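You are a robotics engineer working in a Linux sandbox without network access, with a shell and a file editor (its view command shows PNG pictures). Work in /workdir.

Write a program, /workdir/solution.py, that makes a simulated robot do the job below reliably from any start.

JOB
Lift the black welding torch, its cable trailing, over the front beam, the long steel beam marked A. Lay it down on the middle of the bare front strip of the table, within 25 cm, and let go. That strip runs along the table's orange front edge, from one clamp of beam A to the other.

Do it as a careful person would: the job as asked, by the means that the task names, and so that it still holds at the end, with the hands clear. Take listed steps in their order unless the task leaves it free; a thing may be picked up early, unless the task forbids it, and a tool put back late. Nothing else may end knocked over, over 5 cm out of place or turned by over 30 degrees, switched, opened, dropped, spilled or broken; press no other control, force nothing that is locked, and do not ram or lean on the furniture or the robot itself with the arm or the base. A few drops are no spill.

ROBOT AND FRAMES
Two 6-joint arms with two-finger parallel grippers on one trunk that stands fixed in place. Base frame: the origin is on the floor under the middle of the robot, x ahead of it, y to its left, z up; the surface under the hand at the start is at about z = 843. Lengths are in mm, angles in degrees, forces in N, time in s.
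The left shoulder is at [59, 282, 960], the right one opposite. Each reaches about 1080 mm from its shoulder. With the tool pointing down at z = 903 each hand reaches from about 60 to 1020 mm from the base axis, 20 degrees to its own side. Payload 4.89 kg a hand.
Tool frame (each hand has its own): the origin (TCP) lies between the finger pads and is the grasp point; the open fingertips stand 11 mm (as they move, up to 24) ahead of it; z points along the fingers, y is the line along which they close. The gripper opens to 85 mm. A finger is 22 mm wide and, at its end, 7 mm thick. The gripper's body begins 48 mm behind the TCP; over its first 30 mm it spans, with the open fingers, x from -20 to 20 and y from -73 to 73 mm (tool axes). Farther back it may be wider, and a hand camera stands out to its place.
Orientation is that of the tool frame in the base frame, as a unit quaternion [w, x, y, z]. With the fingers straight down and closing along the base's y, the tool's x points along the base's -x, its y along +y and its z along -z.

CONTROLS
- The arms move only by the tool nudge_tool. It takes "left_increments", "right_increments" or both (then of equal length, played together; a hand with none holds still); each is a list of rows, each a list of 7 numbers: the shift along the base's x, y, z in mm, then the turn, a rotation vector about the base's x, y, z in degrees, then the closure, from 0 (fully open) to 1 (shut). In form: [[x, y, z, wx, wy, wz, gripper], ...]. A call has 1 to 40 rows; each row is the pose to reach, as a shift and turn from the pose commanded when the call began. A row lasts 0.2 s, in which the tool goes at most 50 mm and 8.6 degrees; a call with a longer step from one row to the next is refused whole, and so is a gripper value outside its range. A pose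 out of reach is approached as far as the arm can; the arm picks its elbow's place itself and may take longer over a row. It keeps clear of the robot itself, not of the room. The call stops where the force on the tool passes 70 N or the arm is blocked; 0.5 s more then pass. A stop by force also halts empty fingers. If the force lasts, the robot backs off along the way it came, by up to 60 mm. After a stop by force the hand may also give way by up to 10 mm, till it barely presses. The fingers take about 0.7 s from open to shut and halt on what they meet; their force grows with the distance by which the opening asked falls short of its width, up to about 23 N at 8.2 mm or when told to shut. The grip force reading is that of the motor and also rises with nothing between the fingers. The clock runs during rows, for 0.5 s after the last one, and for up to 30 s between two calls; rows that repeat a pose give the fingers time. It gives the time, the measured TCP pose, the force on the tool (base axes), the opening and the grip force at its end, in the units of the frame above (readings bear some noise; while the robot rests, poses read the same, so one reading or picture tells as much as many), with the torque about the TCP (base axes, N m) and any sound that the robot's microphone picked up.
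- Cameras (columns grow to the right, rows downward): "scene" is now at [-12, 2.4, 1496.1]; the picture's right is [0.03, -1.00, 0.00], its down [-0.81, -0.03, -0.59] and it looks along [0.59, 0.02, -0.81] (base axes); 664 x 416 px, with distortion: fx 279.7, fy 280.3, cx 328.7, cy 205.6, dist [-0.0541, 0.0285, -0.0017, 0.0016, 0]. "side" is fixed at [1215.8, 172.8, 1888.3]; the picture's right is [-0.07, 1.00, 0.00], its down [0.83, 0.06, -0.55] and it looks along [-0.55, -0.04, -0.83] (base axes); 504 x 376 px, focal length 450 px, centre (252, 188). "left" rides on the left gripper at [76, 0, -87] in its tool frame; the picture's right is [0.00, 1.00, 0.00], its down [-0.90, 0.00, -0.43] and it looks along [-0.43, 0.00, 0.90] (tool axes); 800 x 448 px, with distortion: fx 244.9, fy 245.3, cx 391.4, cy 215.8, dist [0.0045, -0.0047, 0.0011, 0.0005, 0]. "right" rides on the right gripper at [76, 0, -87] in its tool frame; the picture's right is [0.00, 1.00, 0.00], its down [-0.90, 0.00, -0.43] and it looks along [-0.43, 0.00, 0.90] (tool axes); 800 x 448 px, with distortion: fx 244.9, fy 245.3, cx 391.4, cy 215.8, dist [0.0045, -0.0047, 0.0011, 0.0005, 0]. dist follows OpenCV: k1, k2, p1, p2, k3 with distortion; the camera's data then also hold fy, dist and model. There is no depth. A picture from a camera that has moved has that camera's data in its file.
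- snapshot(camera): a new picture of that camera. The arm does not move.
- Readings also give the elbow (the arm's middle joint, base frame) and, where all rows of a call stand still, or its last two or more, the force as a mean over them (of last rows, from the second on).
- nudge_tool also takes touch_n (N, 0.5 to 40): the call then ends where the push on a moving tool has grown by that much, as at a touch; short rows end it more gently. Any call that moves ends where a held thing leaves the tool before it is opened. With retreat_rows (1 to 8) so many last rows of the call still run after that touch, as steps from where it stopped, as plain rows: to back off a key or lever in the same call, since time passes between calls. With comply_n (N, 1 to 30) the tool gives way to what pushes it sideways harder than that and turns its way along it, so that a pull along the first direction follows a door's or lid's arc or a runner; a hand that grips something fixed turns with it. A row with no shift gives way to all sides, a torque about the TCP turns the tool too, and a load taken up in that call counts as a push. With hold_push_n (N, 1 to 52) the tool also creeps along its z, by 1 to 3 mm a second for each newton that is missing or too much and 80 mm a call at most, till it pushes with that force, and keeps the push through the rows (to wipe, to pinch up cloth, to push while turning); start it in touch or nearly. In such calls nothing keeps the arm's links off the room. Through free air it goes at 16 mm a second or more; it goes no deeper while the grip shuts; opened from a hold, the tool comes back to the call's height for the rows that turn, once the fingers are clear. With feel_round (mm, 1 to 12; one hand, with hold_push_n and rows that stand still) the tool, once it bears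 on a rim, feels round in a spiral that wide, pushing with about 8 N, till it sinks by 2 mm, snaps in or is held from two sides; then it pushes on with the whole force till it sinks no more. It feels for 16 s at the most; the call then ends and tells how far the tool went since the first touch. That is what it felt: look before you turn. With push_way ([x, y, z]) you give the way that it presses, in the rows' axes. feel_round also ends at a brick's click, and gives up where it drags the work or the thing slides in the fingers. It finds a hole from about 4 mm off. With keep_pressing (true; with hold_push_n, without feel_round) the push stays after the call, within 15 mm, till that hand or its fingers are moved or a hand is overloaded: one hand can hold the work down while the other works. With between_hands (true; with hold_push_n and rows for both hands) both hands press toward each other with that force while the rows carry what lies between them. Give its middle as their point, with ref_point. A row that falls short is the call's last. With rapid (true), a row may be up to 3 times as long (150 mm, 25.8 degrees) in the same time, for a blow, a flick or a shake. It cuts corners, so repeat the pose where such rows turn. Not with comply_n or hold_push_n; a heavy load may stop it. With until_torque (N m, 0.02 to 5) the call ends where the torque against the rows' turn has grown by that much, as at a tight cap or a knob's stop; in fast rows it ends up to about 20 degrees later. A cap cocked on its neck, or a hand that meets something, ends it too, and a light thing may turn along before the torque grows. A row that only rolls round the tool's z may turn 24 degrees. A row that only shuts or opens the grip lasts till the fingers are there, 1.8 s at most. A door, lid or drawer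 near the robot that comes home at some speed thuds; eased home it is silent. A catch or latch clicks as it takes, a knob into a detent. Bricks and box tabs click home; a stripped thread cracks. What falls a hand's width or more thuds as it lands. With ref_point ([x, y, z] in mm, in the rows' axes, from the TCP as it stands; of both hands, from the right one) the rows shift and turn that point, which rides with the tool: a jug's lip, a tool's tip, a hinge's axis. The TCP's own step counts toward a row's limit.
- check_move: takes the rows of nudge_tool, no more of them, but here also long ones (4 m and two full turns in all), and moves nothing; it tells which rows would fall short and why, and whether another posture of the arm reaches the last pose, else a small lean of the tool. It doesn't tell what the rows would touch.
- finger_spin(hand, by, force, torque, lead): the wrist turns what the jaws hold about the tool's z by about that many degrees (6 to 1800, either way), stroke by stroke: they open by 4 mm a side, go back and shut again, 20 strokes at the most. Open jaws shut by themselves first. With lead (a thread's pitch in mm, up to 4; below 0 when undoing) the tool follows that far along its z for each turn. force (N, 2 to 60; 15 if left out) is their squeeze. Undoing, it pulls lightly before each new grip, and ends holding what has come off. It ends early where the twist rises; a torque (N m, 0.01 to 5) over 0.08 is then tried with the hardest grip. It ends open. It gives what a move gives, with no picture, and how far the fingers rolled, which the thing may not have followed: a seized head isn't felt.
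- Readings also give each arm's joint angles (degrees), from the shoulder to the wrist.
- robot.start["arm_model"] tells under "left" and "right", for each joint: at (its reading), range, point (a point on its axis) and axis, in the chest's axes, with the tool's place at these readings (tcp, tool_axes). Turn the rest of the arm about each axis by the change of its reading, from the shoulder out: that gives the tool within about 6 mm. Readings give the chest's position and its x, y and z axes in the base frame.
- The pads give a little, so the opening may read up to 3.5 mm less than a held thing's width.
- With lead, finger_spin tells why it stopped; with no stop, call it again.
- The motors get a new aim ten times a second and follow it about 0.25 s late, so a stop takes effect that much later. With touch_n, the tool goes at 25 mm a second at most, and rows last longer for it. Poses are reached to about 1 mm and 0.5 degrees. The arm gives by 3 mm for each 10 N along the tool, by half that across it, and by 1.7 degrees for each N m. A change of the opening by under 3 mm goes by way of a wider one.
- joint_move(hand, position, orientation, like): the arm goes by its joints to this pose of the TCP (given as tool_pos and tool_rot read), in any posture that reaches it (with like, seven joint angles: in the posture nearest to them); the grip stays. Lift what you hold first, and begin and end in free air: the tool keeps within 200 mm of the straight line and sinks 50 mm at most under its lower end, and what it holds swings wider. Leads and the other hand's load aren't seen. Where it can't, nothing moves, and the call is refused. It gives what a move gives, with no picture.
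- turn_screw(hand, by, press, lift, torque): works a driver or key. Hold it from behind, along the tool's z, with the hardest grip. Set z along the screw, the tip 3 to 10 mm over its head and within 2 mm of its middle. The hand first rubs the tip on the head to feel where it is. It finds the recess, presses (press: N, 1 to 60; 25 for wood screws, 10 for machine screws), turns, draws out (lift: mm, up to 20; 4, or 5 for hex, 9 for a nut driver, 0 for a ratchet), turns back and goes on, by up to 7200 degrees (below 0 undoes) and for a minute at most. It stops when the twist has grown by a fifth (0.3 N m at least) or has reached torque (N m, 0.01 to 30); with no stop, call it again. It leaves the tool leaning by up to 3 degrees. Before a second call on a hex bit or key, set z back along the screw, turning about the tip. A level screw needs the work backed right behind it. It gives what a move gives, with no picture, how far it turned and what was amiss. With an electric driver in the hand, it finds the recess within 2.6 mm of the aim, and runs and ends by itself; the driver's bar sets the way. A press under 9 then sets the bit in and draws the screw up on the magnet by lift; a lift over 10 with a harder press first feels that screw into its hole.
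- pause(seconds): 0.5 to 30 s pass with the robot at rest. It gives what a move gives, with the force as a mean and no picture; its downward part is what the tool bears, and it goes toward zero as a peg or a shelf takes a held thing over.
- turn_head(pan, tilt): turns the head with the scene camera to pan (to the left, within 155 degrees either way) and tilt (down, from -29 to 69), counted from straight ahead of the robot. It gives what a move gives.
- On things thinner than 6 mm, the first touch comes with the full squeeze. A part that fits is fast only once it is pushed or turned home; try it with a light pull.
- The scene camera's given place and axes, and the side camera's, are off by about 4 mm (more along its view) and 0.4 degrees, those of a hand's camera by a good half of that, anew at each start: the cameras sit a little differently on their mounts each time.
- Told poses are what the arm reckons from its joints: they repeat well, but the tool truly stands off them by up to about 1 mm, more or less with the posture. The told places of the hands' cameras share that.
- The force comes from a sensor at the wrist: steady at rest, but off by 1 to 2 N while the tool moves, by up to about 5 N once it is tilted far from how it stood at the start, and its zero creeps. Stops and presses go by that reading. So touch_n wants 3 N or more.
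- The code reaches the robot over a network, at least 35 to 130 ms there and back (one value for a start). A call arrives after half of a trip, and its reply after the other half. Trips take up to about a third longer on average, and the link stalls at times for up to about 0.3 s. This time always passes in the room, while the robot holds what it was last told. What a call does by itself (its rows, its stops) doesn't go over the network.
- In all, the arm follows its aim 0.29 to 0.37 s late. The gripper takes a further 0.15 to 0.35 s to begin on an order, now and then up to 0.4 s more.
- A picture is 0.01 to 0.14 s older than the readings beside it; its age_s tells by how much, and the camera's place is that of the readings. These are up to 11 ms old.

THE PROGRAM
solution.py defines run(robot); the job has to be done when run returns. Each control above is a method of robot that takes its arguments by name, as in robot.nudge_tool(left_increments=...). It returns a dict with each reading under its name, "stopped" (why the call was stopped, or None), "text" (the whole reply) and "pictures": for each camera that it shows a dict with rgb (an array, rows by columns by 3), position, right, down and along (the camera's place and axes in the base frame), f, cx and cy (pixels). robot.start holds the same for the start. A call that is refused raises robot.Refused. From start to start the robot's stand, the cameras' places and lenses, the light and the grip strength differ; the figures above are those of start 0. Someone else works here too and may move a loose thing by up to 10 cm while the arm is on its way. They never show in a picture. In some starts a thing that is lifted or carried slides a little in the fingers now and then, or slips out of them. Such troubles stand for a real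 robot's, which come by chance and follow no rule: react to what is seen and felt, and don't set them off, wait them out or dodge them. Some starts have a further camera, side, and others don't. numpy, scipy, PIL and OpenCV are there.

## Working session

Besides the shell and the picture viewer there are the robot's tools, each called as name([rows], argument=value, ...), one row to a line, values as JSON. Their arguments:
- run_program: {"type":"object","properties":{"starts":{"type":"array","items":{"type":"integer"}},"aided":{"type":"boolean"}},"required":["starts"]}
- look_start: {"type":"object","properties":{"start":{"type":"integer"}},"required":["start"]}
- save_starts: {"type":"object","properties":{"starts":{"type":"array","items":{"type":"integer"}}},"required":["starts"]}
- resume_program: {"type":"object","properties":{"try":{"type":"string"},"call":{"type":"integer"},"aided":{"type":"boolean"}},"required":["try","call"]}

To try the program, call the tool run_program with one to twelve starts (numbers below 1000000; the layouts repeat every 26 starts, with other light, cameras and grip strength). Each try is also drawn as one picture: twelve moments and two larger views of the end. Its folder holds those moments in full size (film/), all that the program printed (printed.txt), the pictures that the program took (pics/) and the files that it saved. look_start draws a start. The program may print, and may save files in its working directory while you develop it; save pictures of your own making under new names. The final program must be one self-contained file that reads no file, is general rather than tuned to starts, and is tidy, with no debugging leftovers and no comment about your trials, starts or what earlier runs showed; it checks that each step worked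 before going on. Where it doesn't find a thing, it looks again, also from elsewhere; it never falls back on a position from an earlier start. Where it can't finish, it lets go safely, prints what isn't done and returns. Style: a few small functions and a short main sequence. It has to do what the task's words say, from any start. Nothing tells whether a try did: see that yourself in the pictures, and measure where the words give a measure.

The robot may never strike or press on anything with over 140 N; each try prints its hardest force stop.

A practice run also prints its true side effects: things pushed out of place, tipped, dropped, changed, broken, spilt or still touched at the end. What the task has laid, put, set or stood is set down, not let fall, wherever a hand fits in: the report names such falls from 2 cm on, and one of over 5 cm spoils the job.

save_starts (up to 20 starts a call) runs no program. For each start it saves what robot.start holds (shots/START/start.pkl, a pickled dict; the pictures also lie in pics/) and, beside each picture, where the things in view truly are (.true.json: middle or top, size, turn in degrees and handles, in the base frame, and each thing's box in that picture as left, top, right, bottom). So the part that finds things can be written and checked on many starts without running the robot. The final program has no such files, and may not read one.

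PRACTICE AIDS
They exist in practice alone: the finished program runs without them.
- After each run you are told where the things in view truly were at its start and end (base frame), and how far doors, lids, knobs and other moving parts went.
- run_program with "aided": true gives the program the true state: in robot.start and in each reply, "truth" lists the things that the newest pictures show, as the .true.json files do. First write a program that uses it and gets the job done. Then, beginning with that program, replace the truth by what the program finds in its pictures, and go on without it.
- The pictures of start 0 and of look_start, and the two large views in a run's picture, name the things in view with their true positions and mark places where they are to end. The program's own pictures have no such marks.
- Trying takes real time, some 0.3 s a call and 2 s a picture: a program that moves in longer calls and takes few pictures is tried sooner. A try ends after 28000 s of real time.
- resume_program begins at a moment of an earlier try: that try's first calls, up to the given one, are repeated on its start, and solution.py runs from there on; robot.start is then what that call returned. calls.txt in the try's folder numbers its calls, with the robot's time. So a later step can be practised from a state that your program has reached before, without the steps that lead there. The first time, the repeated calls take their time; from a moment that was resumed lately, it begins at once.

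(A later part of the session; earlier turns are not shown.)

```bash
cd /workdir && cat solution.py
```

```text
"""Lift the welding torch over beam A and lay it on the middle of the table's front strip.

The torch is held by its grey block, ahead of the trigger. Its frame has the origin in the
middle of that block, x toward the nozzle and y toward the trigger. Units: mm, degrees, N.
"""
from collections import namedtuple
from functools import partial
from itertools import islice, product

import cv2
import numpy as np
from numpy.linalg import norm
from scipy.ndimage import uniform_filter1d
from scipy.optimize import minimize
from scipy.spatial.transform import Rotation
from scipy.stats import theilslopes

HANDS = {"left": 1, "right": -1}
UP = np.array([0.0, 0.0, 1.0])
DOWN = Rotation.from_euler("y", 180, degrees=True)

TABLE_Z = 843.0
BEAM_TOP, BEAM_WIDTH = TABLE_Z + 70, 50
BLOCK = 44                          # side of the torch's square grey block
REST_Z = TABLE_Z + BLOCK / 2        # height of the torch's axis on the table
CARRY_Z = BEAM_TOP + 80
BEAM_CLEARANCE = 90                 # kept from the beam's middle while rising and sinking
SLACK = 40                          # extra cable drawn, so that it won't pull the torch back
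GRIP_POINT, MIDDLE = np.array([[-3.0, 0, 0], [30, 0, 0]])
TRIGGER, NUT, TIP = np.array([[-69.0, 30, 0], [63, 0, 0], [236, 63, 0]])
WIDE, AJAR, SHUT = 85, 66, 0        # openings of the fingers
CELL = 2.0                          # resolution of views from above
ATTEMPTS = 12

Pose = namedtuple("Pose", "place turn")
Table = namedtuple("Table", "goal turn beam")  # turn: x across beam A, y along it
View = namedtuple("View", "camera hsv likeness")


class Trouble(Exception):
    """A step did not work."""


def require(condition, complaint):
    if not condition:
        raise Trouble(complaint)


# Geometry

def about(axes, degrees):
    return Rotation.from_euler(axes, degrees, degrees=True)


def angle(first, second):
    return np.degrees((first.inv() * second).magnitude())


def yaw_of(turn):
    x, y, _ = turn.apply([1, 0, 0])
    return np.degrees(np.arctan2(y, x))


def compose(outer, inner):
    return Pose(outer.place + outer.turn.apply(inner.place), outer.turn * inner.turn)


def inverse(pose):
    return Pose(-pose.turn.inv().apply(pose.place), pose.turn.inv())


def shifted(pose, shift):
    return Pose(pose.place + shift, pose.turn)


def at_height(place, z):
    return np.append(place[:2], z)


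def backed(tool, distance):
    return shifted(tool, tool.turn.apply([0, 0, -distance]))


def faces(torch):
    """Frames with z on each face of the block but the one opposite the trigger, the uppermost first."""
    return sorted((torch.turn * about("x", roll) for roll in (0, 180, 270)), key=lambda t: -t.apply(UP)[2])


def lies_flat(torch):
    return abs(torch.place[2] - REST_Z) < 12 and faces(torch)[0].apply(UP)[2] > 0.99


def skew(torch, table):
    """The angle, seen from above, from the beam's direction to the torch's."""
    return (yaw_of(torch.turn) - yaw_of(table.turn)) % 180 - 90


def from_beam(pose, points, table):
    """How far these points of a body are behind, along and above the middle of the beam's top."""
    return table.turn.inv().apply(pose.place + pose.turn.apply(points) - table.beam).T


def prism(start, end, section):
    dx, dy = np.subtract(end, start) / norm(np.subtract(end, start))
    return np.array([[x - dy * v, y + dx * v, w] for x, y in (start, end) for v, w in section])


def disc(radius, sides=12):
    return [(radius * np.cos(a), radius * np.sin(a)) for a in np.arange(sides) * 2 * np.pi / sides]


def rect(width, height):
    return list(product((-width / 2, width / 2), (-height / 2, height / 2)))


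ORANGE, BRASS, BLACK, GREY = np.diag([3.0, 2.0, 1.0, 1.0])  # one weighted channel per colour
COLOURS, PARTS = zip(
    (BLACK, prism((-180, 0), (-147, 0), disc(11))),       # cable gland
    (GREY, prism((-147, 0), (-131, 0), rect(41, 42))),    # rear collar
    (BLACK, prism((-131, 0), (-23, 0), disc(18.5))),      # handle
    (GREY, prism((-23, 0), (23, 0), rect(41, 42))),       # block
    (BLACK, prism((23, 0), (47, 0), disc(15))),           # nose of the handle
    (BRASS, prism((50, 0), (75, 0), disc(13, 6))),        # nut
    (BRASS, prism((177, 18), (185, 24), disc(10))),       # ring behind the nozzle
    (ORANGE, prism((-104, 34.4), (-34, 25), rect(5, 14))))  # trigger
CORNERS = np.vstack(PARTS)
PART_ENDS = np.cumsum([len(part) for part in PARTS])[:-1]
PART_X = np.array([part[:, 0].mean() for part in PARTS])

# Outline of the half-open hand in its tool frame: fingertips, pads, knuckles, body, camera.
HAND_OUTLINE = np.array([[sx * x, sy * y, z] for sx, sy in product((-1, 1), repeat=2) for x, y, z in [
    (11, AJAR / 2 + 8, 21), (11, AJAR / 2 + 14, 0), (14, AJAR / 2 + 17, -17),
    (14, AJAR / 2 + 31, -29), (20, 68, -48)]] + [[100, y, -65] for y in (-60, -20, 20, 60)])


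# Pictures

def make_view(camera):
    """A picture's colours, balanced on the tan table, and their likeness (-1..1) to the torch's."""
    rgb = cv2.GaussianBlur(np.asarray(camera["rgb"], np.float32), (0, 0), 0.7)
    red, green, blue = rgb.reshape(-1, 3).T
    tan = (red > 1.2 * blue) & (green > 50)
    if tan.any():
        rgb[..., 1] *= np.median((red[tan] + blue[tan]) / (2 * green[tan]))
    hsv = cv2.cvtColor(rgb, cv2.COLOR_RGB2HSV)
    hue, sat, val = cv2.split(hsv)
    orange, brass, black, grey = (np.min(margins, axis=0).clip(-1, 1) for margins in (
        [(hue - 8) / 5, (32 - hue) / 4, (sat - 0.58) / 0.12, (sat * val - 62) / 20],
        [(hue - 33) / 3, (58 - hue) / 4, (sat - 0.44) / 0.08, (sat * val - 30) / 10],
        [(0.27 - sat) / 0.08, (85 - val) / 15],
        [(0.22 - sat) / 0.07, (val - 100).clip(0) / 50]))
    hidden = black.clip(max=0)[..., None]  # a black gripper may hide any part
    return View(camera, hsv, np.maximum(np.dstack([orange, brass, black, grey]), hidden))


def project(camera, points):
    """Pixels (column, row) at which the camera shows these points."""
    rays = points - camera["position"]
    depth = np.maximum(rays @ camera["along"], 0.4 * norm(rays, axis=-1))
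    x, y = rays @ camera["right"] / depth, rays @ camera["down"] / depth
    k1, k2, p1, p2, k3 = camera.get("dist", np.zeros(5))
    r2 = x * x + y * y
    gain = 1 + r2 * (k1 + r2 * (k2 + r2 * k3))
    x, y = x * gain + 2 * p1 * x * y + p2 * (r2 + 2 * x * x), y * gain + 2 * p2 * x * y + p1 * (r2 + 2 * y * y)
    return np.stack([camera["cx"] + camera["f"] * x, camera["cy"] + camera.get("fy", camera["f"]) * y], -1)


def level_grid(frame, xs, ys):
    x, y = np.meshgrid(np.arange(*xs, CELL), np.arange(*ys, CELL), indexing="ij")
    return frame.place + np.dstack([x, y, 0 * x]) @ frame.turn.as_matrix().T


def work_area(height):
    return level_grid(Pose(height * UP, Rotation.identity()), (100, 1100), (-700, 700))


def sample(image, camera, grid):
    """The image's channels on a grid of points; zero outside the picture."""
    pixels = project(camera, grid).astype(np.float32)
    return cv2.split(cv2.remap(image, pixels, None, cv2.INTER_NEAREST))


def blobs(mask, grid, least, most):
    """The grid points of each patch with an area in this range, the largest first."""
    _, labels, stats, _ = cv2.connectedComponentsWithStats(mask.astype(np.uint8))
    areas = stats[:, cv2.CC_STAT_AREA] * CELL ** 2
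    return [grid[labels == i] for i in np.argsort(-areas) if i and least < areas[i] < most]


# Seeing the table

def see_edge(view):
    """A frame on the orange front edge with x pointing onto the table, or None."""
    grid = work_area(TABLE_Z)
    hue, sat, val = sample(view.hsv, view.camera, grid)
    for band in blobs((hue > 24) & (hue < 50) & (sat > 0.7) & (val > 60), grid, 8000, np.inf):
        ys = np.unique(band[:, 1])
        xs = np.array([band[band[:, 1] == y, 0].max() for y in ys])
        slope, x0 = theilslopes(xs, ys, method="joint")[:2]
        if np.sum(abs(xs - x0 - slope * ys) < 8) * CELL > 400:
            return Pose(np.array([x0, 0, TABLE_Z]), about("z", -np.degrees(np.arctan(slope))))
    return None


def see_clamp(view, edge, side):
    """Where the green clamp on this side sits on the grey beam next to the edge, or None."""
    grid = level_grid(shifted(edge, (BEAM_TOP - TABLE_Z) * UP), (150, 450), sorted((0, 1100 * side)))
    hue, sat, val = sample(view.hsv, view.camera, grid)
    width = int(BEAM_WIDTH / CELL)
    profile = np.median(sat, axis=1)
    contrast, row = max((min(profile[i - 6:i].mean(), profile[i + width:i + width + 6].mean())
                         - profile[i:i + width].mean(), i) for i in range(6, len(profile) - width - 6))
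    green = (hue > 52) & (hue < 170) & (sat > 0.04) & (val > 80)
    cover = uniform_filter1d(green[row:row + width].mean(axis=0), 15)
    return grid[row + width // 2, cover.argmax()] if contrast > 0.05 and cover.max() > 0.3 else None


# Seeing the torch

def overlap(view, place, axes):
    """Draw the torch at a pose; give, by colour, its agreement with the picture and the best possible."""
    pixels = project(view.camera, CORNERS @ axes.T + place)
    low, high = pixels.min(axis=0).clip(0).astype(int), (pixels.max(axis=0) + 2).clip(0).astype(int)
    seen = view.likeness[low[1]:high[1], low[0]:high[0]]
    if not seen.size:
        return np.zeros(4), np.zeros(4)
    eye = (view.camera["position"] - place) @ axes
    distance = abs(PART_X - eye[0])
    distance[-1] = -1 if eye[1] > 20 else np.inf  # the trigger is before or behind all else
    outlines = np.split(((pixels - low) * 16).astype(np.int32), PART_ENDS)
    drawn = np.zeros(seen.shape, np.float32)
    for i in np.argsort(-distance):
        cv2.fillConvexPoly(drawn, cv2.convexHull(outlines[i]), COLOURS[i], shift=4)
    return np.array(cv2.sumElems(drawn * seen)), np.array(cv2.sumElems(drawn))


def agreement(views, torch):
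    return sum(overlap(view, torch.place, torch.turn.as_matrix())[0].sum() for view in views)


def shows_torch(views, torch):
    """Whether the pictures have both the orange trigger and the black handle at this pose."""
    evidence = 0
    for view in views:
        found, possible = overlap(view, torch.place, torch.turn.as_matrix())
        orange, _, black, _ = found / np.maximum(possible, 100)
        evidence += max(0, min(orange, black))
    return evidence > 0.4


def fit_torch(views, guess):
    """The pose near the guess that agrees best with the pictures."""
    def pose(q):
        return compose(guess, Pose(q[:3], Rotation.from_rotvec(q[3:] * [1.5, 0.5, 0.5], degrees=True)))

    best = np.zeros(6)
    for step in (-10, 5, -2):
        options = {"initial_simplex": np.vstack([best, best + step * np.eye(6)]), "xatol": 0.5, "fatol": np.inf}
        best = minimize(lambda q: -agreement(views, pose(q)), best, method="Nelder-Mead", options=options).x
    return pose(best)


def torch_guesses(view):
    """Poses that put the trigger on an orange patch of the picture and the nut on a brass one."""
    grid, eye = work_area(REST_Z), view.camera["position"]
    depths = (eye[2] - np.arange(REST_Z, CARRY_Z - 30, 10))[:, None] / (eye[2] - REST_Z)
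    triggers, nuts = ([point for patch in blobs(likeness > 0.5, grid, 100, 4000)[:4]
                       for point in eye + depths * (patch.mean(axis=0) - eye)]
                      for likeness in sample(view.likeness, view.camera, grid)[:2])
    span = NUT - TRIGGER
    onto_span = about("z", -np.degrees(np.arctan2(span[1], span[0])))
    for trigger, nut in product(triggers, nuts):
        x, y, z = line = nut - trigger
        if abs(norm(line) - norm(span)) < 14 and abs(z) < 75:
            yaw, pitch = np.degrees([np.arctan2(y, x), -np.arcsin(z / norm(line))])
            for roll in (-30, 0, 45, 90, 135, 180):
                turn = about("ZYX", [yaw, pitch, roll]) * onto_span
                yield Pose(nut - turn.apply(NUT), turn)


def see_torch(views):
    """The torch's pose, or None if the pictures don't show it."""
    guesses = [guess for view in views for guess in torch_guesses(view)]
    if not guesses:
        return None
    score = partial(agreement, views)
    torch = fit_torch(views, max(guesses, key=score))
    rolled = [fit_torch(views, Pose(torch.place, torch.turn * about("x", roll))) for roll in (-30, 30)]
    torch = max(torch, *rolled, key=score)
    return torch if shows_torch(views, torch) else None


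# The robot

class Rig:
    """The robot's controls together with its latest readings."""

    def __init__(self, robot):
        self.robot, self.now = robot, robot.start
        self.zero = dict.fromkeys(HANDS, 0.0)

    def tool(self, hand):
        w, x, y, z = self.now[f"{hand}_tool_rot"]
        return Pose(np.array(self.now[f"{hand}_tool_pos"], float), Rotation.from_quat([x, y, z, w]))

    def opening(self, hand):
        return self.now[f"{hand}_opening"]

    def load(self, hand):
        """The weight that the hand bears."""
        return -self.now[f"{hand}_wrist_force"][2] - self.zero[hand]

    def tare(self, hand):
        self.zero[hand] += self.load(hand)

    def look(self, camera):
        return make_view(self.robot.snapshot(camera=camera)["pictures"][camera])

    def way(self, hand, target):
        tool = self.tool(hand)
        return np.r_[target.place - tool.place, (target.turn * tool.turn.inv()).as_rotvec(degrees=True)]

    def reaches(self, hand, *targets):
        rows = [[*self.way(hand, target).tolist(), 0] for target in targets]
        return "would fall short" not in self.robot.check_move(**{f"{hand}_increments": rows})["text"]

    def move(self, targets, opening, stride=30, **options):
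        """Ease the hands to their poses, by about stride mm a row; tell if nothing stopped them."""
        ways = {hand: self.way(hand, target) for hand, target in targets.items()}
        count = min(40, 2 + int(max(max(norm(w[:3]) / stride, norm(w[3:]) / 5) for w in ways.values())))
        shares = [t * t * (3 - 2 * t) for t in np.arange(1, count + 1) / count]
        rows = {f"{hand}_increments": [[*(share * way).tolist(), 1 - opening / WIDE] for share in shares]
                for hand, way in ways.items()}
        self.now = self.robot.nudge_tool(**rows, **options)
        return not self.now["stopped"]

    def fingers(self, hand, opening):
        self.now = self.robot.nudge_tool(**{f"{hand}_increments": [[0] * 6 + [1 - opening / WIDE]] * 3})

    def survey(self, ahead, apart):
        """Pictures from both hands, held high above the table."""
        stands = {hand: Pose(np.array([ahead, side * apart, TABLE_Z + 355]), DOWN) for hand, side in HANDS.items()}
        require(self.move(stands, WIDE), "the arms were stopped on their way to look")
        return [self.look(hand) for hand in HANDS]


# The steps of the job

def find_table(rig):
    """The middle of the front strip, from the orange edge and the two clamps on beam A."""
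    for ahead, apart, pan, tilt in ((620, 380, 0, 50), (520, 480, 10, 60), (720, 480, -10, 42)):
        views = rig.survey(ahead, apart)
        rig.robot.turn_head(pan=pan, tilt=tilt)
        edge = see_edge(rig.look("scene"))
        if edge is None:
            continue
        left, right = (see_clamp(view, edge, side) for view, side in zip(views, HANDS.values()))
        if left is not None and right is not None:
            beam, across = (left + right) / 2, edge.turn.apply([1, 0, 0])
            if abs((left - right) @ across) < 40:
                depth = (beam - edge.place) @ across - BEAM_WIDTH / 2
                middle = beam - across * (depth + BEAM_WIDTH) / 2
                return Table(at_height(middle, REST_Z), edge.turn, beam)
    raise Trouble("the table's front edge and the clamps of beam A were not found")


def find_torch(rig, likely_x):
    """Look for the torch where it is likely to be, then from other places."""
    for stand in ((np.clip(likely_x - 130, 460, 640), 380), (500, 280), (720, 280), (600, 240), (400, 380)):
        torch = see_torch(rig.survey(*stand) + [rig.look("scene")])
        if torch:
            return torch
    raise Trouble("the torch was not found")


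def grips(torch, table):
    """Tool poses on the block that keep the hand off table and beam, the squarest and deepest first."""
    place, tops = torch.place + torch.turn.apply(GRIP_POINT), faces(torch)
    if lies_flat(torch):
        place, tops = at_height(place, REST_Z), [about("z", yaw_of(torch.turn))]
    offsets = sorted(product(range(-32, 33, 8), (-6, 0, 6), (4, 10, 16, 21)), key=partial(norm, ord=1))
    for top, (lean, aside, back) in product(tops, offsets):
        turn = top * about("x", lean) * DOWN
        tool = Pose(place + turn.apply([0, aside, -back]), turn)
        width = abs(about("x", lean).apply(BLOCK * UP)).sum() + 2 * abs(aside)
        behind, _, above = from_beam(tool, HAND_OUTLINE, table)
        ground = np.where(abs(behind) < BEAM_WIDTH / 2 + 2, 0, TABLE_Z - BEAM_TOP)
        if width < AJAR - 4 and turn.apply(UP)[2] < -0.6 and np.all(above > ground + 1):
            yield tool


def reachable_grips(rig, hand, torch, table):
    return (tool for tool in grips(torch, table) if rig.reaches(hand, backed(tool, 55), tool))


def plan_grip(rig, torch, table):
    """The nearest hand that reaches a grip on the torch, and that grip."""
    for hand in sorted(HANDS, key=lambda hand: -HANDS[hand] * torch.place[1]):
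        for tool in reachable_grips(rig, hand, torch, table):
            return hand, tool
    raise Trouble("no hand can get round the torch where it lies")


def descend(rig, hand, tool):
    """Lower the open fingers to this grip by feel; tell if they got there untouched."""
    if rig.move({hand: backed(tool, 55)}, AJAR) and rig.move({hand: tool}, AJAR, 8, touch_n=8):
        return True
    rig.move({hand: backed(tool, 55)}, AJAR)
    return False


def holds_block(rig, hand):
    return BLOCK - 5 < rig.opening(hand) < BLOCK + 14


def grasp(rig, hand, tool, table):
    """Look again from above and from close by, then shut on the block; give its pose in the tool frame."""
    require(rig.move({hand: backed(tool, 120)}, AJAR), "the hand was stopped on its way to the torch")
    torch = see_torch([rig.look(camera) for camera in (*HANDS, "scene")])
    require(torch and norm(torch.place - tool.place) < 40, "the torch is not where it was seen")
    require(any(descend(rig, hand, tool) for tool in islice(reachable_grips(rig, hand, torch, table), 8)),
            "the fingers found no way down beside the block")
    views, tool = [rig.look(hand)], rig.tool(hand)
    torch = fit_torch(views, torch)
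    miss = tool.turn.inv().apply(torch.place + torch.turn.apply(GRIP_POINT) - tool.place)
    require(shows_torch(views, torch) and norm(miss[:2]) < 15 and miss[2] < 30,
            "the block is not between the fingers")
    require(rig.move({hand: shifted(tool, tool.turn.apply([miss[0], 0, 0]))}, AJAR, touch_n=8),
            "the fingers met something beside the block")
    rig.fingers(hand, SHUT)
    require(holds_block(rig, hand), "the fingers did not shut on the block")
    return compose(inverse(rig.tool(hand)), torch)


def unhook(rig, hand, held, table):
    """If the nozzle lies where it could catch under the beam, slide the torch parallel to it and clear."""
    tool = rig.tool(hand)
    torch = compose(tool, held)
    (block, tip), _, above = from_beam(torch, [GRIP_POINT, TIP], table)
    side = np.sign(block)
    if above.max() < -20 and side * tip < BEAM_CLEARANCE:
        tool = Pose(tool.place + 2 * UP, about("z", -skew(torch, table)) * tool.turn)
        tip, _, _ = from_beam(compose(tool, held), TIP, table)
        away = table.turn.apply([side * max(0, BEAM_WIDTH - side * tip), 0, 0])
        require(rig.move({hand: shifted(tool, away)}, SHUT, 8, touch_n=20), "the nozzle is stuck at the beam")


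def haul(rig, hand, held, target, **options):
    """Move, then feel and see that the block is still held; give its new pose in the tool frame."""
    require(rig.move({hand: target}, SHUT, 20, **options), f"the carry ended early: {rig.now['stopped']}")
    require(rig.load(hand) > 3 and holds_block(rig, hand), "the torch is no longer held by its block")
    views, tool = [rig.look(hand)], rig.tool(hand)
    torch = fit_torch(views, compose(tool, held))
    held = compose(inverse(tool), torch)
    require(shows_torch(views, torch) and abs(held.place[0]) < 20, "the torch slid too far in the fingers")
    return held


def levelled(held, place, heading):
    """A tool pose that points the torch this way, tilted to make up for any droop in the fingers."""
    droop = np.clip(-np.degrees(np.arcsin(held.turn.apply([1, 0, 0])[2])), -25, 25)
    return Pose(place, heading * DOWN * about("y", droop if abs(droop) > 5 else 0))


def carry(rig, hand, held, table):
    """Take the torch over the beam, bring it down once it is past, and go on low to the goal."""
    held = haul(rig, hand, held, shifted(rig.tool(hand), 20 * UP))
    tool = rig.tool(hand)
    torch = compose(tool, held)
    heading = about("z", yaw_of(torch.turn))
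    lengthwise = about("z", -skew(torch, table)) * heading
    forward = table.turn.apply([-1, 0, 0])
    goal = table.goal + lengthwise.apply(GRIP_POINT - MIDDLE) + 35 * UP
    route = [goal + SLACK * forward, goal]
    behind, _, _ = from_beam(torch, [*CORNERS, TIP], table)
    if behind.max() > -BEAM_WIDTH / 2:
        height = max(CARRY_Z, tool.place[2] + 25)
        before = tool.place + max(0, behind.min() - BEAM_CLEARANCE) * forward
        past = goal + ((table.beam - goal) @ forward + BEAM_CLEARANCE) * forward
        held = haul(rig, hand, held, levelled(held, at_height(before, height), heading), touch_n=10)
        route = [at_height(past, height), past, *route]
    for place in route:
        held = haul(rig, hand, held, levelled(held, place, lengthwise))


def bears_weight(rig, hand):
    return rig.load(hand) > 2 and 5 < rig.opening(hand) < AJAR - 4


def set_down(rig, hand):
    """Lower what is held, if anything, until it touches and then until its weight is off the hand."""
    tool = rig.tool(hand)
    if bears_weight(rig, hand):
        rig.move({hand: Pose(at_height(tool.place, REST_Z), tool.turn)}, SHUT, 4, touch_n=8)
    for _ in range(60):
        if not bears_weight(rig, hand):
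            break
        rig.move({hand: shifted(rig.tool(hand), -2 * UP)}, SHUT)


def let_go(rig, hand):
    """Open the fingers and take the hand up."""
    rig.fingers(hand, AJAR)
    rig.move({hand: backed(rig.tool(hand), 60)}, AJAR, 12)
    tool = rig.tool(hand)
    rig.move({hand: Pose(at_height(tool.place, CARRY_Z + 70), tool.turn)}, AJAR)


def lay_torch(rig, hand, tool, table):
    """One attempt, which always ends with the hand empty and up; tell if every step of it worked."""
    rig.tare(hand)
    try:
        held = grasp(rig, hand, tool, table)
        unhook(rig, hand, held, table)
        carry(rig, hand, held, table)
        set_down(rig, hand)
        require(holds_block(rig, hand) and not bears_weight(rig, hand), "the torch was not set down")
        return True
    except (Trouble, rig.robot.Refused) as trouble:
        print(f"Setback: {trouble}")
        set_down(rig, hand)
        return False
    finally:
        let_go(rig, hand)


def off_goal(torch, table):
    return table.turn.inv().apply(torch.place + torch.turn.apply(MIDDLE) - table.goal)


def lies_at_goal(torch, table):
    across, along, _ = off_goal(torch, table)
    return lies_flat(torch) and abs(across) < 50 and abs(along) < 120 and abs(skew(torch, table)) < 20


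def run(robot):
    rig = Rig(robot)
    try:
        table = find_table(rig)
        torch = find_torch(rig, table.beam[0] + 170)
        for _ in range(ATTEMPTS):
            hand, tool = plan_grip(rig, torch, table)
            laid = lay_torch(rig, hand, tool, table)
            torch = find_torch(rig, rig.tool(hand).place[0])
            if laid and lies_at_goal(torch, table):
                print(f"Done: the torch lies {norm(off_goal(torch, table)):.0f} mm from the middle of the strip.")
                return
        raise Trouble(f"{ATTEMPTS} attempts failed")
    except (Trouble, robot.Refused) as trouble:
        print(f"Not done: the torch is not known to be laid on the front strip ({trouble}).")
```

View /workdir/runs/015_start109/film.png

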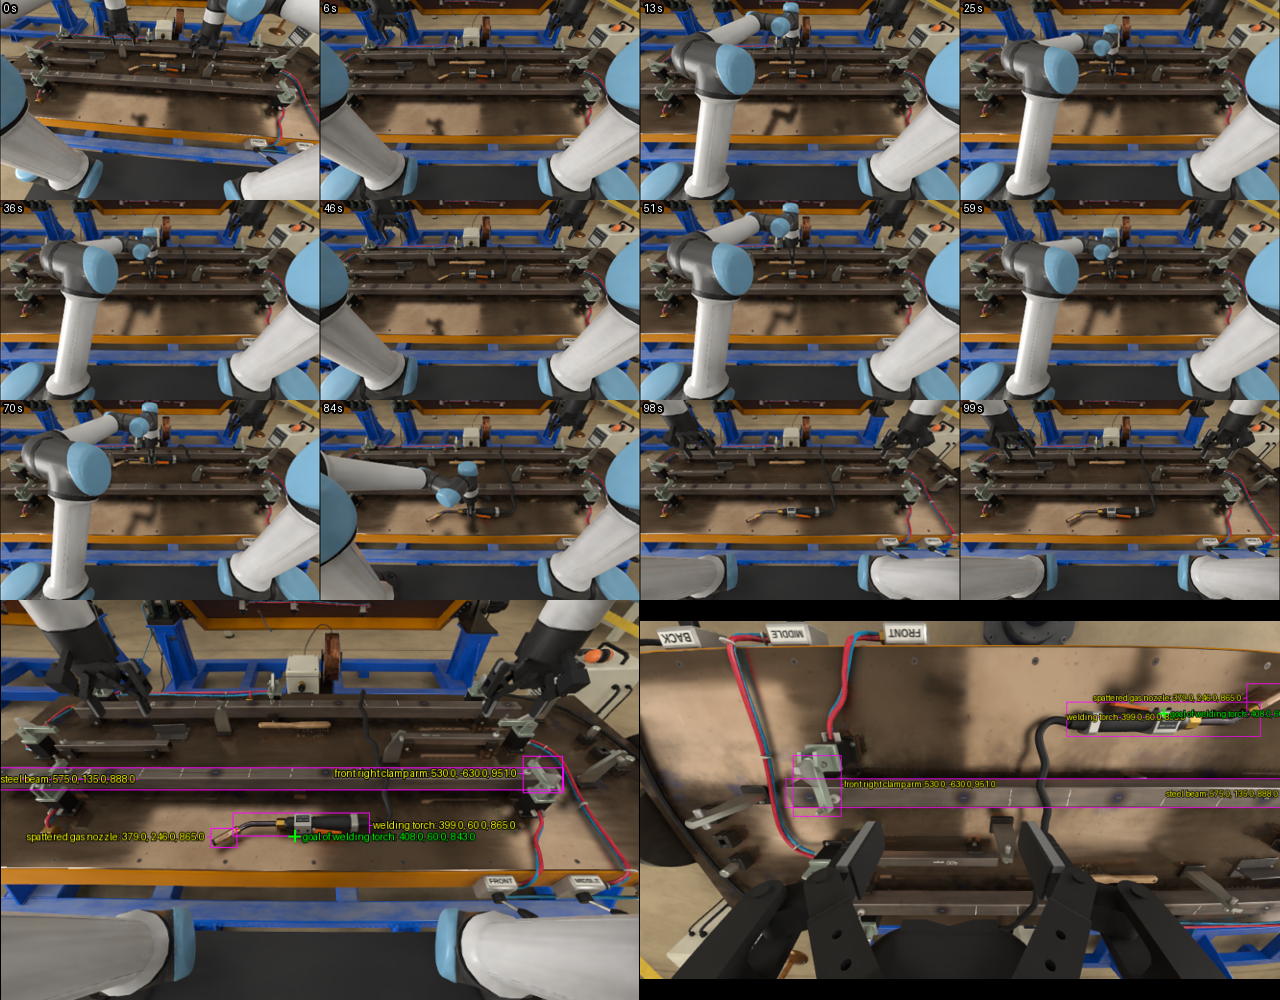

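```bash
cd /workdir && ls runs/015_start109 runs/015_start109/pics | head -80; cat runs/015_start110/calls.txt | sed -n 15,40p; ls runs/015_start110/pics | head -60; ls runs/015_start109/film
```

```text
runs/015_start109:
calls.txt
film
film.png
pics
printed.txt
solution.py

runs/015_start109/pics:
000_left.json
000_left.png
000_right.json
000_right.png
000_scene.json
000_scene.png
000_side.json
000_side.png
002_left.json
002_left.png
003_right.json
003_right.png
005_scene.json
005_scene.png
007_left.json
007_left.png
008_right.json
008_right.png
009_scene.json
009_scene.png
013_left.json
013_left.png
014_right.json
014_right.png
015_scene.json
015_scene.png
020_left.json
020_left.png
025_left.json
025_left.png
037_left.json
037_left.png
038_right.json
038_right.png
039_scene.json
039_scene.png
043_left.json
043_left.png
044_right.json
044_right.png
045_scene.json
045_scene.png
050_left.json
050_left.png
055_left.json
055_left.png
058_left.json
058_left.png
060_left.json
060_left.png
063_left.json
063_left.png
065_left.json
065_left.png
067_left.json
067_left.png
078_left.json
078_left.png
079_right.json
079_right.png
080_scene.json
080_scene.png
15 13.3 s check_move
16 14.7 s nudge_tool
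17 17.8 s nudge_tool
18 17.9 s snapshot
19 19.3 s nudge_tool
20 21.1 s nudge_tool
21 22.5 s nudge_tool
22 22.5 s snapshot
23 24.4 s nudge_tool
24 25.9 s nudge_tool
25 27.8 s nudge_tool
26 29.4 s nudge_tool
27 34.1 s nudge_tool
28 34.1 s snapshot
29 34.2 s snapshot
30 34.3 s snapshot
31 35.9 s check_move
32 40.7 s nudge_tool
33 40.8 s snapshot
34 40.9 s snapshot
35 40.9 s snapshot
36 43.0 s check_move
37 44.7 s nudge_tool
38 47.8 s nudge_tool
39 47.8 s snapshot
40 49.2 s nudge_tool
000_left.json
000_left.png
000_right.json
000_right.png
000_scene.json
000_scene.png
000_side.json
000_side.png
002_left.json
002_left.png
003_right.json
003_right.png
005_scene.json
005_scene.png
007_left.json
007_left.png
008_right.json
008_right.png
009_scene.json
009_scene.png
013_left.json
013_left.png
014_right.json
014_right.png
015_scene.json
015_scene.png
020_left.json
020_left.png
024_left.json
024_left.png
032_left.json
032_left.png
033_right.json
033_right.png
034_scene.json
034_scene.png
038_left.json
038_left.png
039_right.json
039_right.png
040_scene.json
040_scene.png
045_left.json
045_left.png
051_left.json
051_left.png
054_left.json
054_left.png
056_left.json
056_left.png
059_left.json
059_left.png
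061_left.json
061_left.png
063_left.json
063_left.png
074_left.json
074_left.png
075_right.json
075_right.png
00_0s.png
01_6s.png
02_13s.png
03_25s.png
04_36s.png
05_46s.png
06_51s.png
07_59s.png
08_70s.png
09_84s.png
10_98s.png
11_99s.png
```

View /workdir/runs/015_start110/film.png

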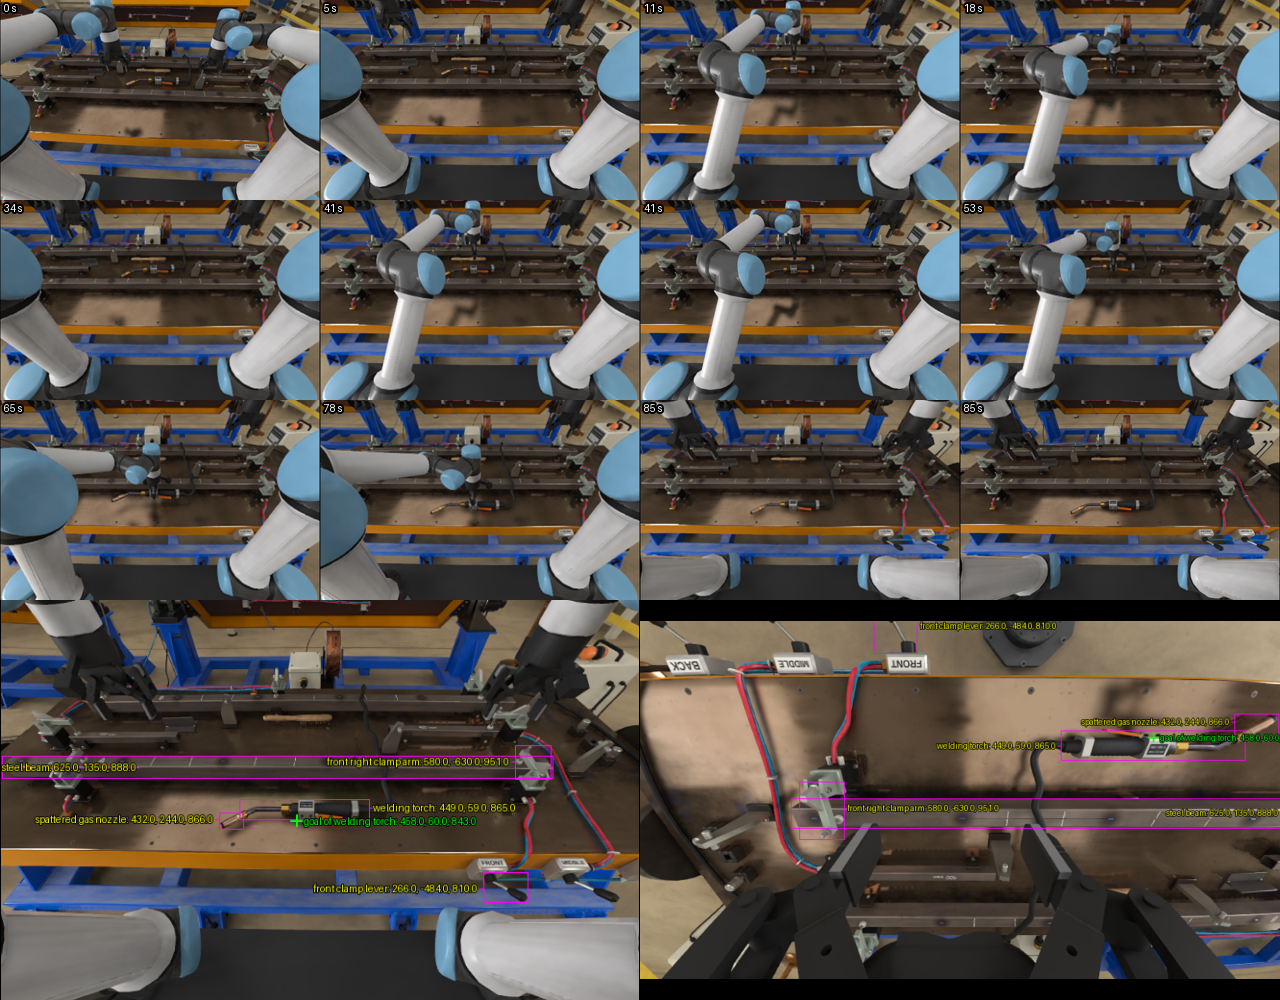

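```bash
cd /workdir && cat > solution.py <<'EOF'
def run(robot):
    s = robot.start
    for k in ("stopped", "left_tool_pos", "left_wrist_force", "left_moment", "left_opening", "left_finger_force"):
        print(k, s.get(k))
    print([l for l in s["text"].splitlines() if "sound" in l.lower() or "heard" in l.lower()])
    robot.snapshot(camera="left")
    r = robot.pause(seconds=0.5)
    for k in ("left_wrist_force", "left_moment", "left_opening"):
        print(k, r.get(k))
EOF
```

```text
(no output)
```

resume_program(try="015_start109", call=23)

```text
start 109: the program ran to its end; ended at 29 s after 2 calls; force stops 0; side effects: torch is still touched; picture: runs/016_start109/film.png
truly, at the start (base frame, mm): welding torch middle [724.0, 64.0, 865.0], turned -145.0 degrees; fixture table front strip top [418.0, 80.0, 843.0], turned -90.0 degrees; steel beam middle [575.0, 135.0, 888.0], turned -90.0 degrees; spattered gas nozzle middle [707.0, 250.0, 865.0], turned -145.0 degrees; torch trigger middle [721.0, -27.0, 865.0], turned to -0.0 degrees (shut 0.0, open 9.0); wire brush middle [865.0, 80.0, 863.0], turned -88.0 degrees
truly, at the end (base frame, mm): welding torch middle [716.0, 63.0, 916.0], turned -144.0 degrees; fixture table front strip top [418.0, 80.0, 843.0], turned -90.0 degrees; torch trigger middle [715.0, -28.0, 910.0], turned to -0.0 degrees (shut 0.0, open 9.0); wire brush middle [865.0, 80.0, 863.0], turned -88.0 degrees; steel beam middle [575.0, 135.0, 888.0], turned -90.0 degrees; spattered gas nozzle middle [697.0, 248.0, 929.0], turned -144.0 degrees; steel beam middle [950.0, 80.0, 888.0], turned -90.0 degrees; back centre clamp arm middle [995.0, 170.0, 951.0], turned to -0.4 degrees (shut -6.0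, open 95.0); front right clamp arm middle [530.0, -630.0, 951.0], turned to -0.4 degrees (shut -6.0, open 95.0); short square tube middle [780.0, -460.0, 878.0], turned -90.0 degrees; middle right clamp arm middle [780.0, -674.0, 949.0], turned to -0.7 degrees (shut -6.0, open 95.0)
truly, parts that move: torch trigger turns from 0 (shut) to 9 (open) degrees: -0 at the start, -0 to -0 on the way, -0 at the end; front right clamp arm turns from -6 (shut) to 95 (open) degrees: -0.4 at the start, -0.4 to -0.4 on the way, -0.4 at the end; middle right clamp arm turns from -6 (shut) to 95 (open) degrees: -0.7 at the start, -0.7 to -0.7 on the way, -0.7 at the end; back centre clamp arm turns from -6 (shut) to 95 (open) degrees: -0.4 at the start, -0.4 to -0.4 on the way, -0.4 at the end
stopped stopped in row 4 (left hand): the force on the tool changed by as much as was asked; the commanded pose now lies on the row's line, as far along as the tool got
left_tool_pos [743.2, 39.0, 922.7]
left_wrist_force [1.3, -0.3, -9.3]
left_moment [0.23, -0.04, 0.33]
left_opening 44.1
left_finger_force 29.3
[]
left_wrist_force [1.3, -0.2, -9.6]
left_moment [0.21, -0.05, 0.32]
left_opening 44.1
```

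resume_program(try="015_start110", call=23)

```text
start 110: the program ran to its end; ended at 26 s after 2 calls; force stops 0; side effects: torch is still touched; picture: runs/017_start110/film.png
truly, at the start (base frame, mm): welding torch middle [774.0, 64.0, 865.0], turned -145.0 degrees; fixture table front strip top [468.0, 80.0, 843.0], turned -90.0 degrees; steel beam middle [625.0, 135.0, 888.0], turned -90.0 degrees; spattered gas nozzle middle [757.0, 250.0, 865.0], turned -145.0 degrees; torch trigger middle [771.0, -27.0, 865.0], turned to -0.0 degrees (shut 0.0, open 9.0); short square tube middle [830.0, -460.0, 878.0], turned -90.0 degrees; front right clamp arm middle [580.0, -630.0, 951.0], turned to -0.4 degrees (shut -6.0, open 95.0)
truly, at the end (base frame, mm): welding torch middle [768.0, 63.0, 865.0], turned -139.0 degrees; fixture table front strip top [468.0, 80.0, 843.0], turned -90.0 degrees; torch trigger middle [775.0, -28.0, 865.0], turned to -0.0 degrees (shut 0.0, open 9.0); wire brush middle [915.0, 80.0, 863.0], turned -88.0 degrees; steel beam middle [625.0, 135.0, 888.0], turned -90.0 degrees; steel beam middle [1000.0, 80.0, 888.0], turned -90.0 degrees; spattered gas nozzle middle [733.0, 246.0, 866.0], turned -139.0 degrees; back centre clamp arm middle [1045.0, 170.0, 951.0], turned to -0.4 degrees (shut -6.0, open 95.0); front right clamp arm middle [580.0, -630.0, 951.0], turned to -0.4 degrees (shut -6.0, open 95.0); short square tube middle [830.0, -460.0, 878.0], turned -90.0 degrees; middle right clamp arm middle [830.0, -674.0, 949.0], turned to -0.7 degrees (shut -6.0, open 95.0)
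truly, parts that move: torch trigger turns from 0 (shut) to 9 (open) degrees: -0 at the start, -0 to -0 on the way, -0 at the end; front right clamp arm turns from -6 (shut) to 95 (open) degrees: -0.4 at the start, -0.4 to -0.4 on the way, -0.4 at the end; middle right clamp arm turns from -6 (shut) to 95 (open) degrees: -0.7 at the start, -0.7 to -0.7 on the way, -0.7 at the end; front left clamp arm turns from -6 (shut) to 95 (open) degrees: -0.4 at the start, -0.4 to -0.4 on the way, -0.4 at the end; back centre clamp arm turns from -6 (shut) to 95 (open) degrees: -0.4 at the start, -0.4 to -0.4 on the way, -0.4 at the end
stopped stopped in row 3 (left hand): the force on the tool changed by as much as was asked; the commanded pose now lies on the row's line, as far along as the tool got
left_tool_pos [797.9, 34.5, 903.9]
left_wrist_force [-0.6, 0.2, 0.2]
left_moment [-0.02, -0.12, 0.02]
left_opening 48.4
left_finger_force 0.1
[]
left_wrist_force [1.3, -3.0, 0.0]
left_moment [0.04, 0.02, 0.05]
left_opening 46.4
```

```bash
cd /workdir && cp main.py solution.py && cmp solution.py runs/015_start109/solution.py && echo restored; ls runs | tail -4
```

```text
restored
015_start111
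015_start112
016_start109
017_start110
```

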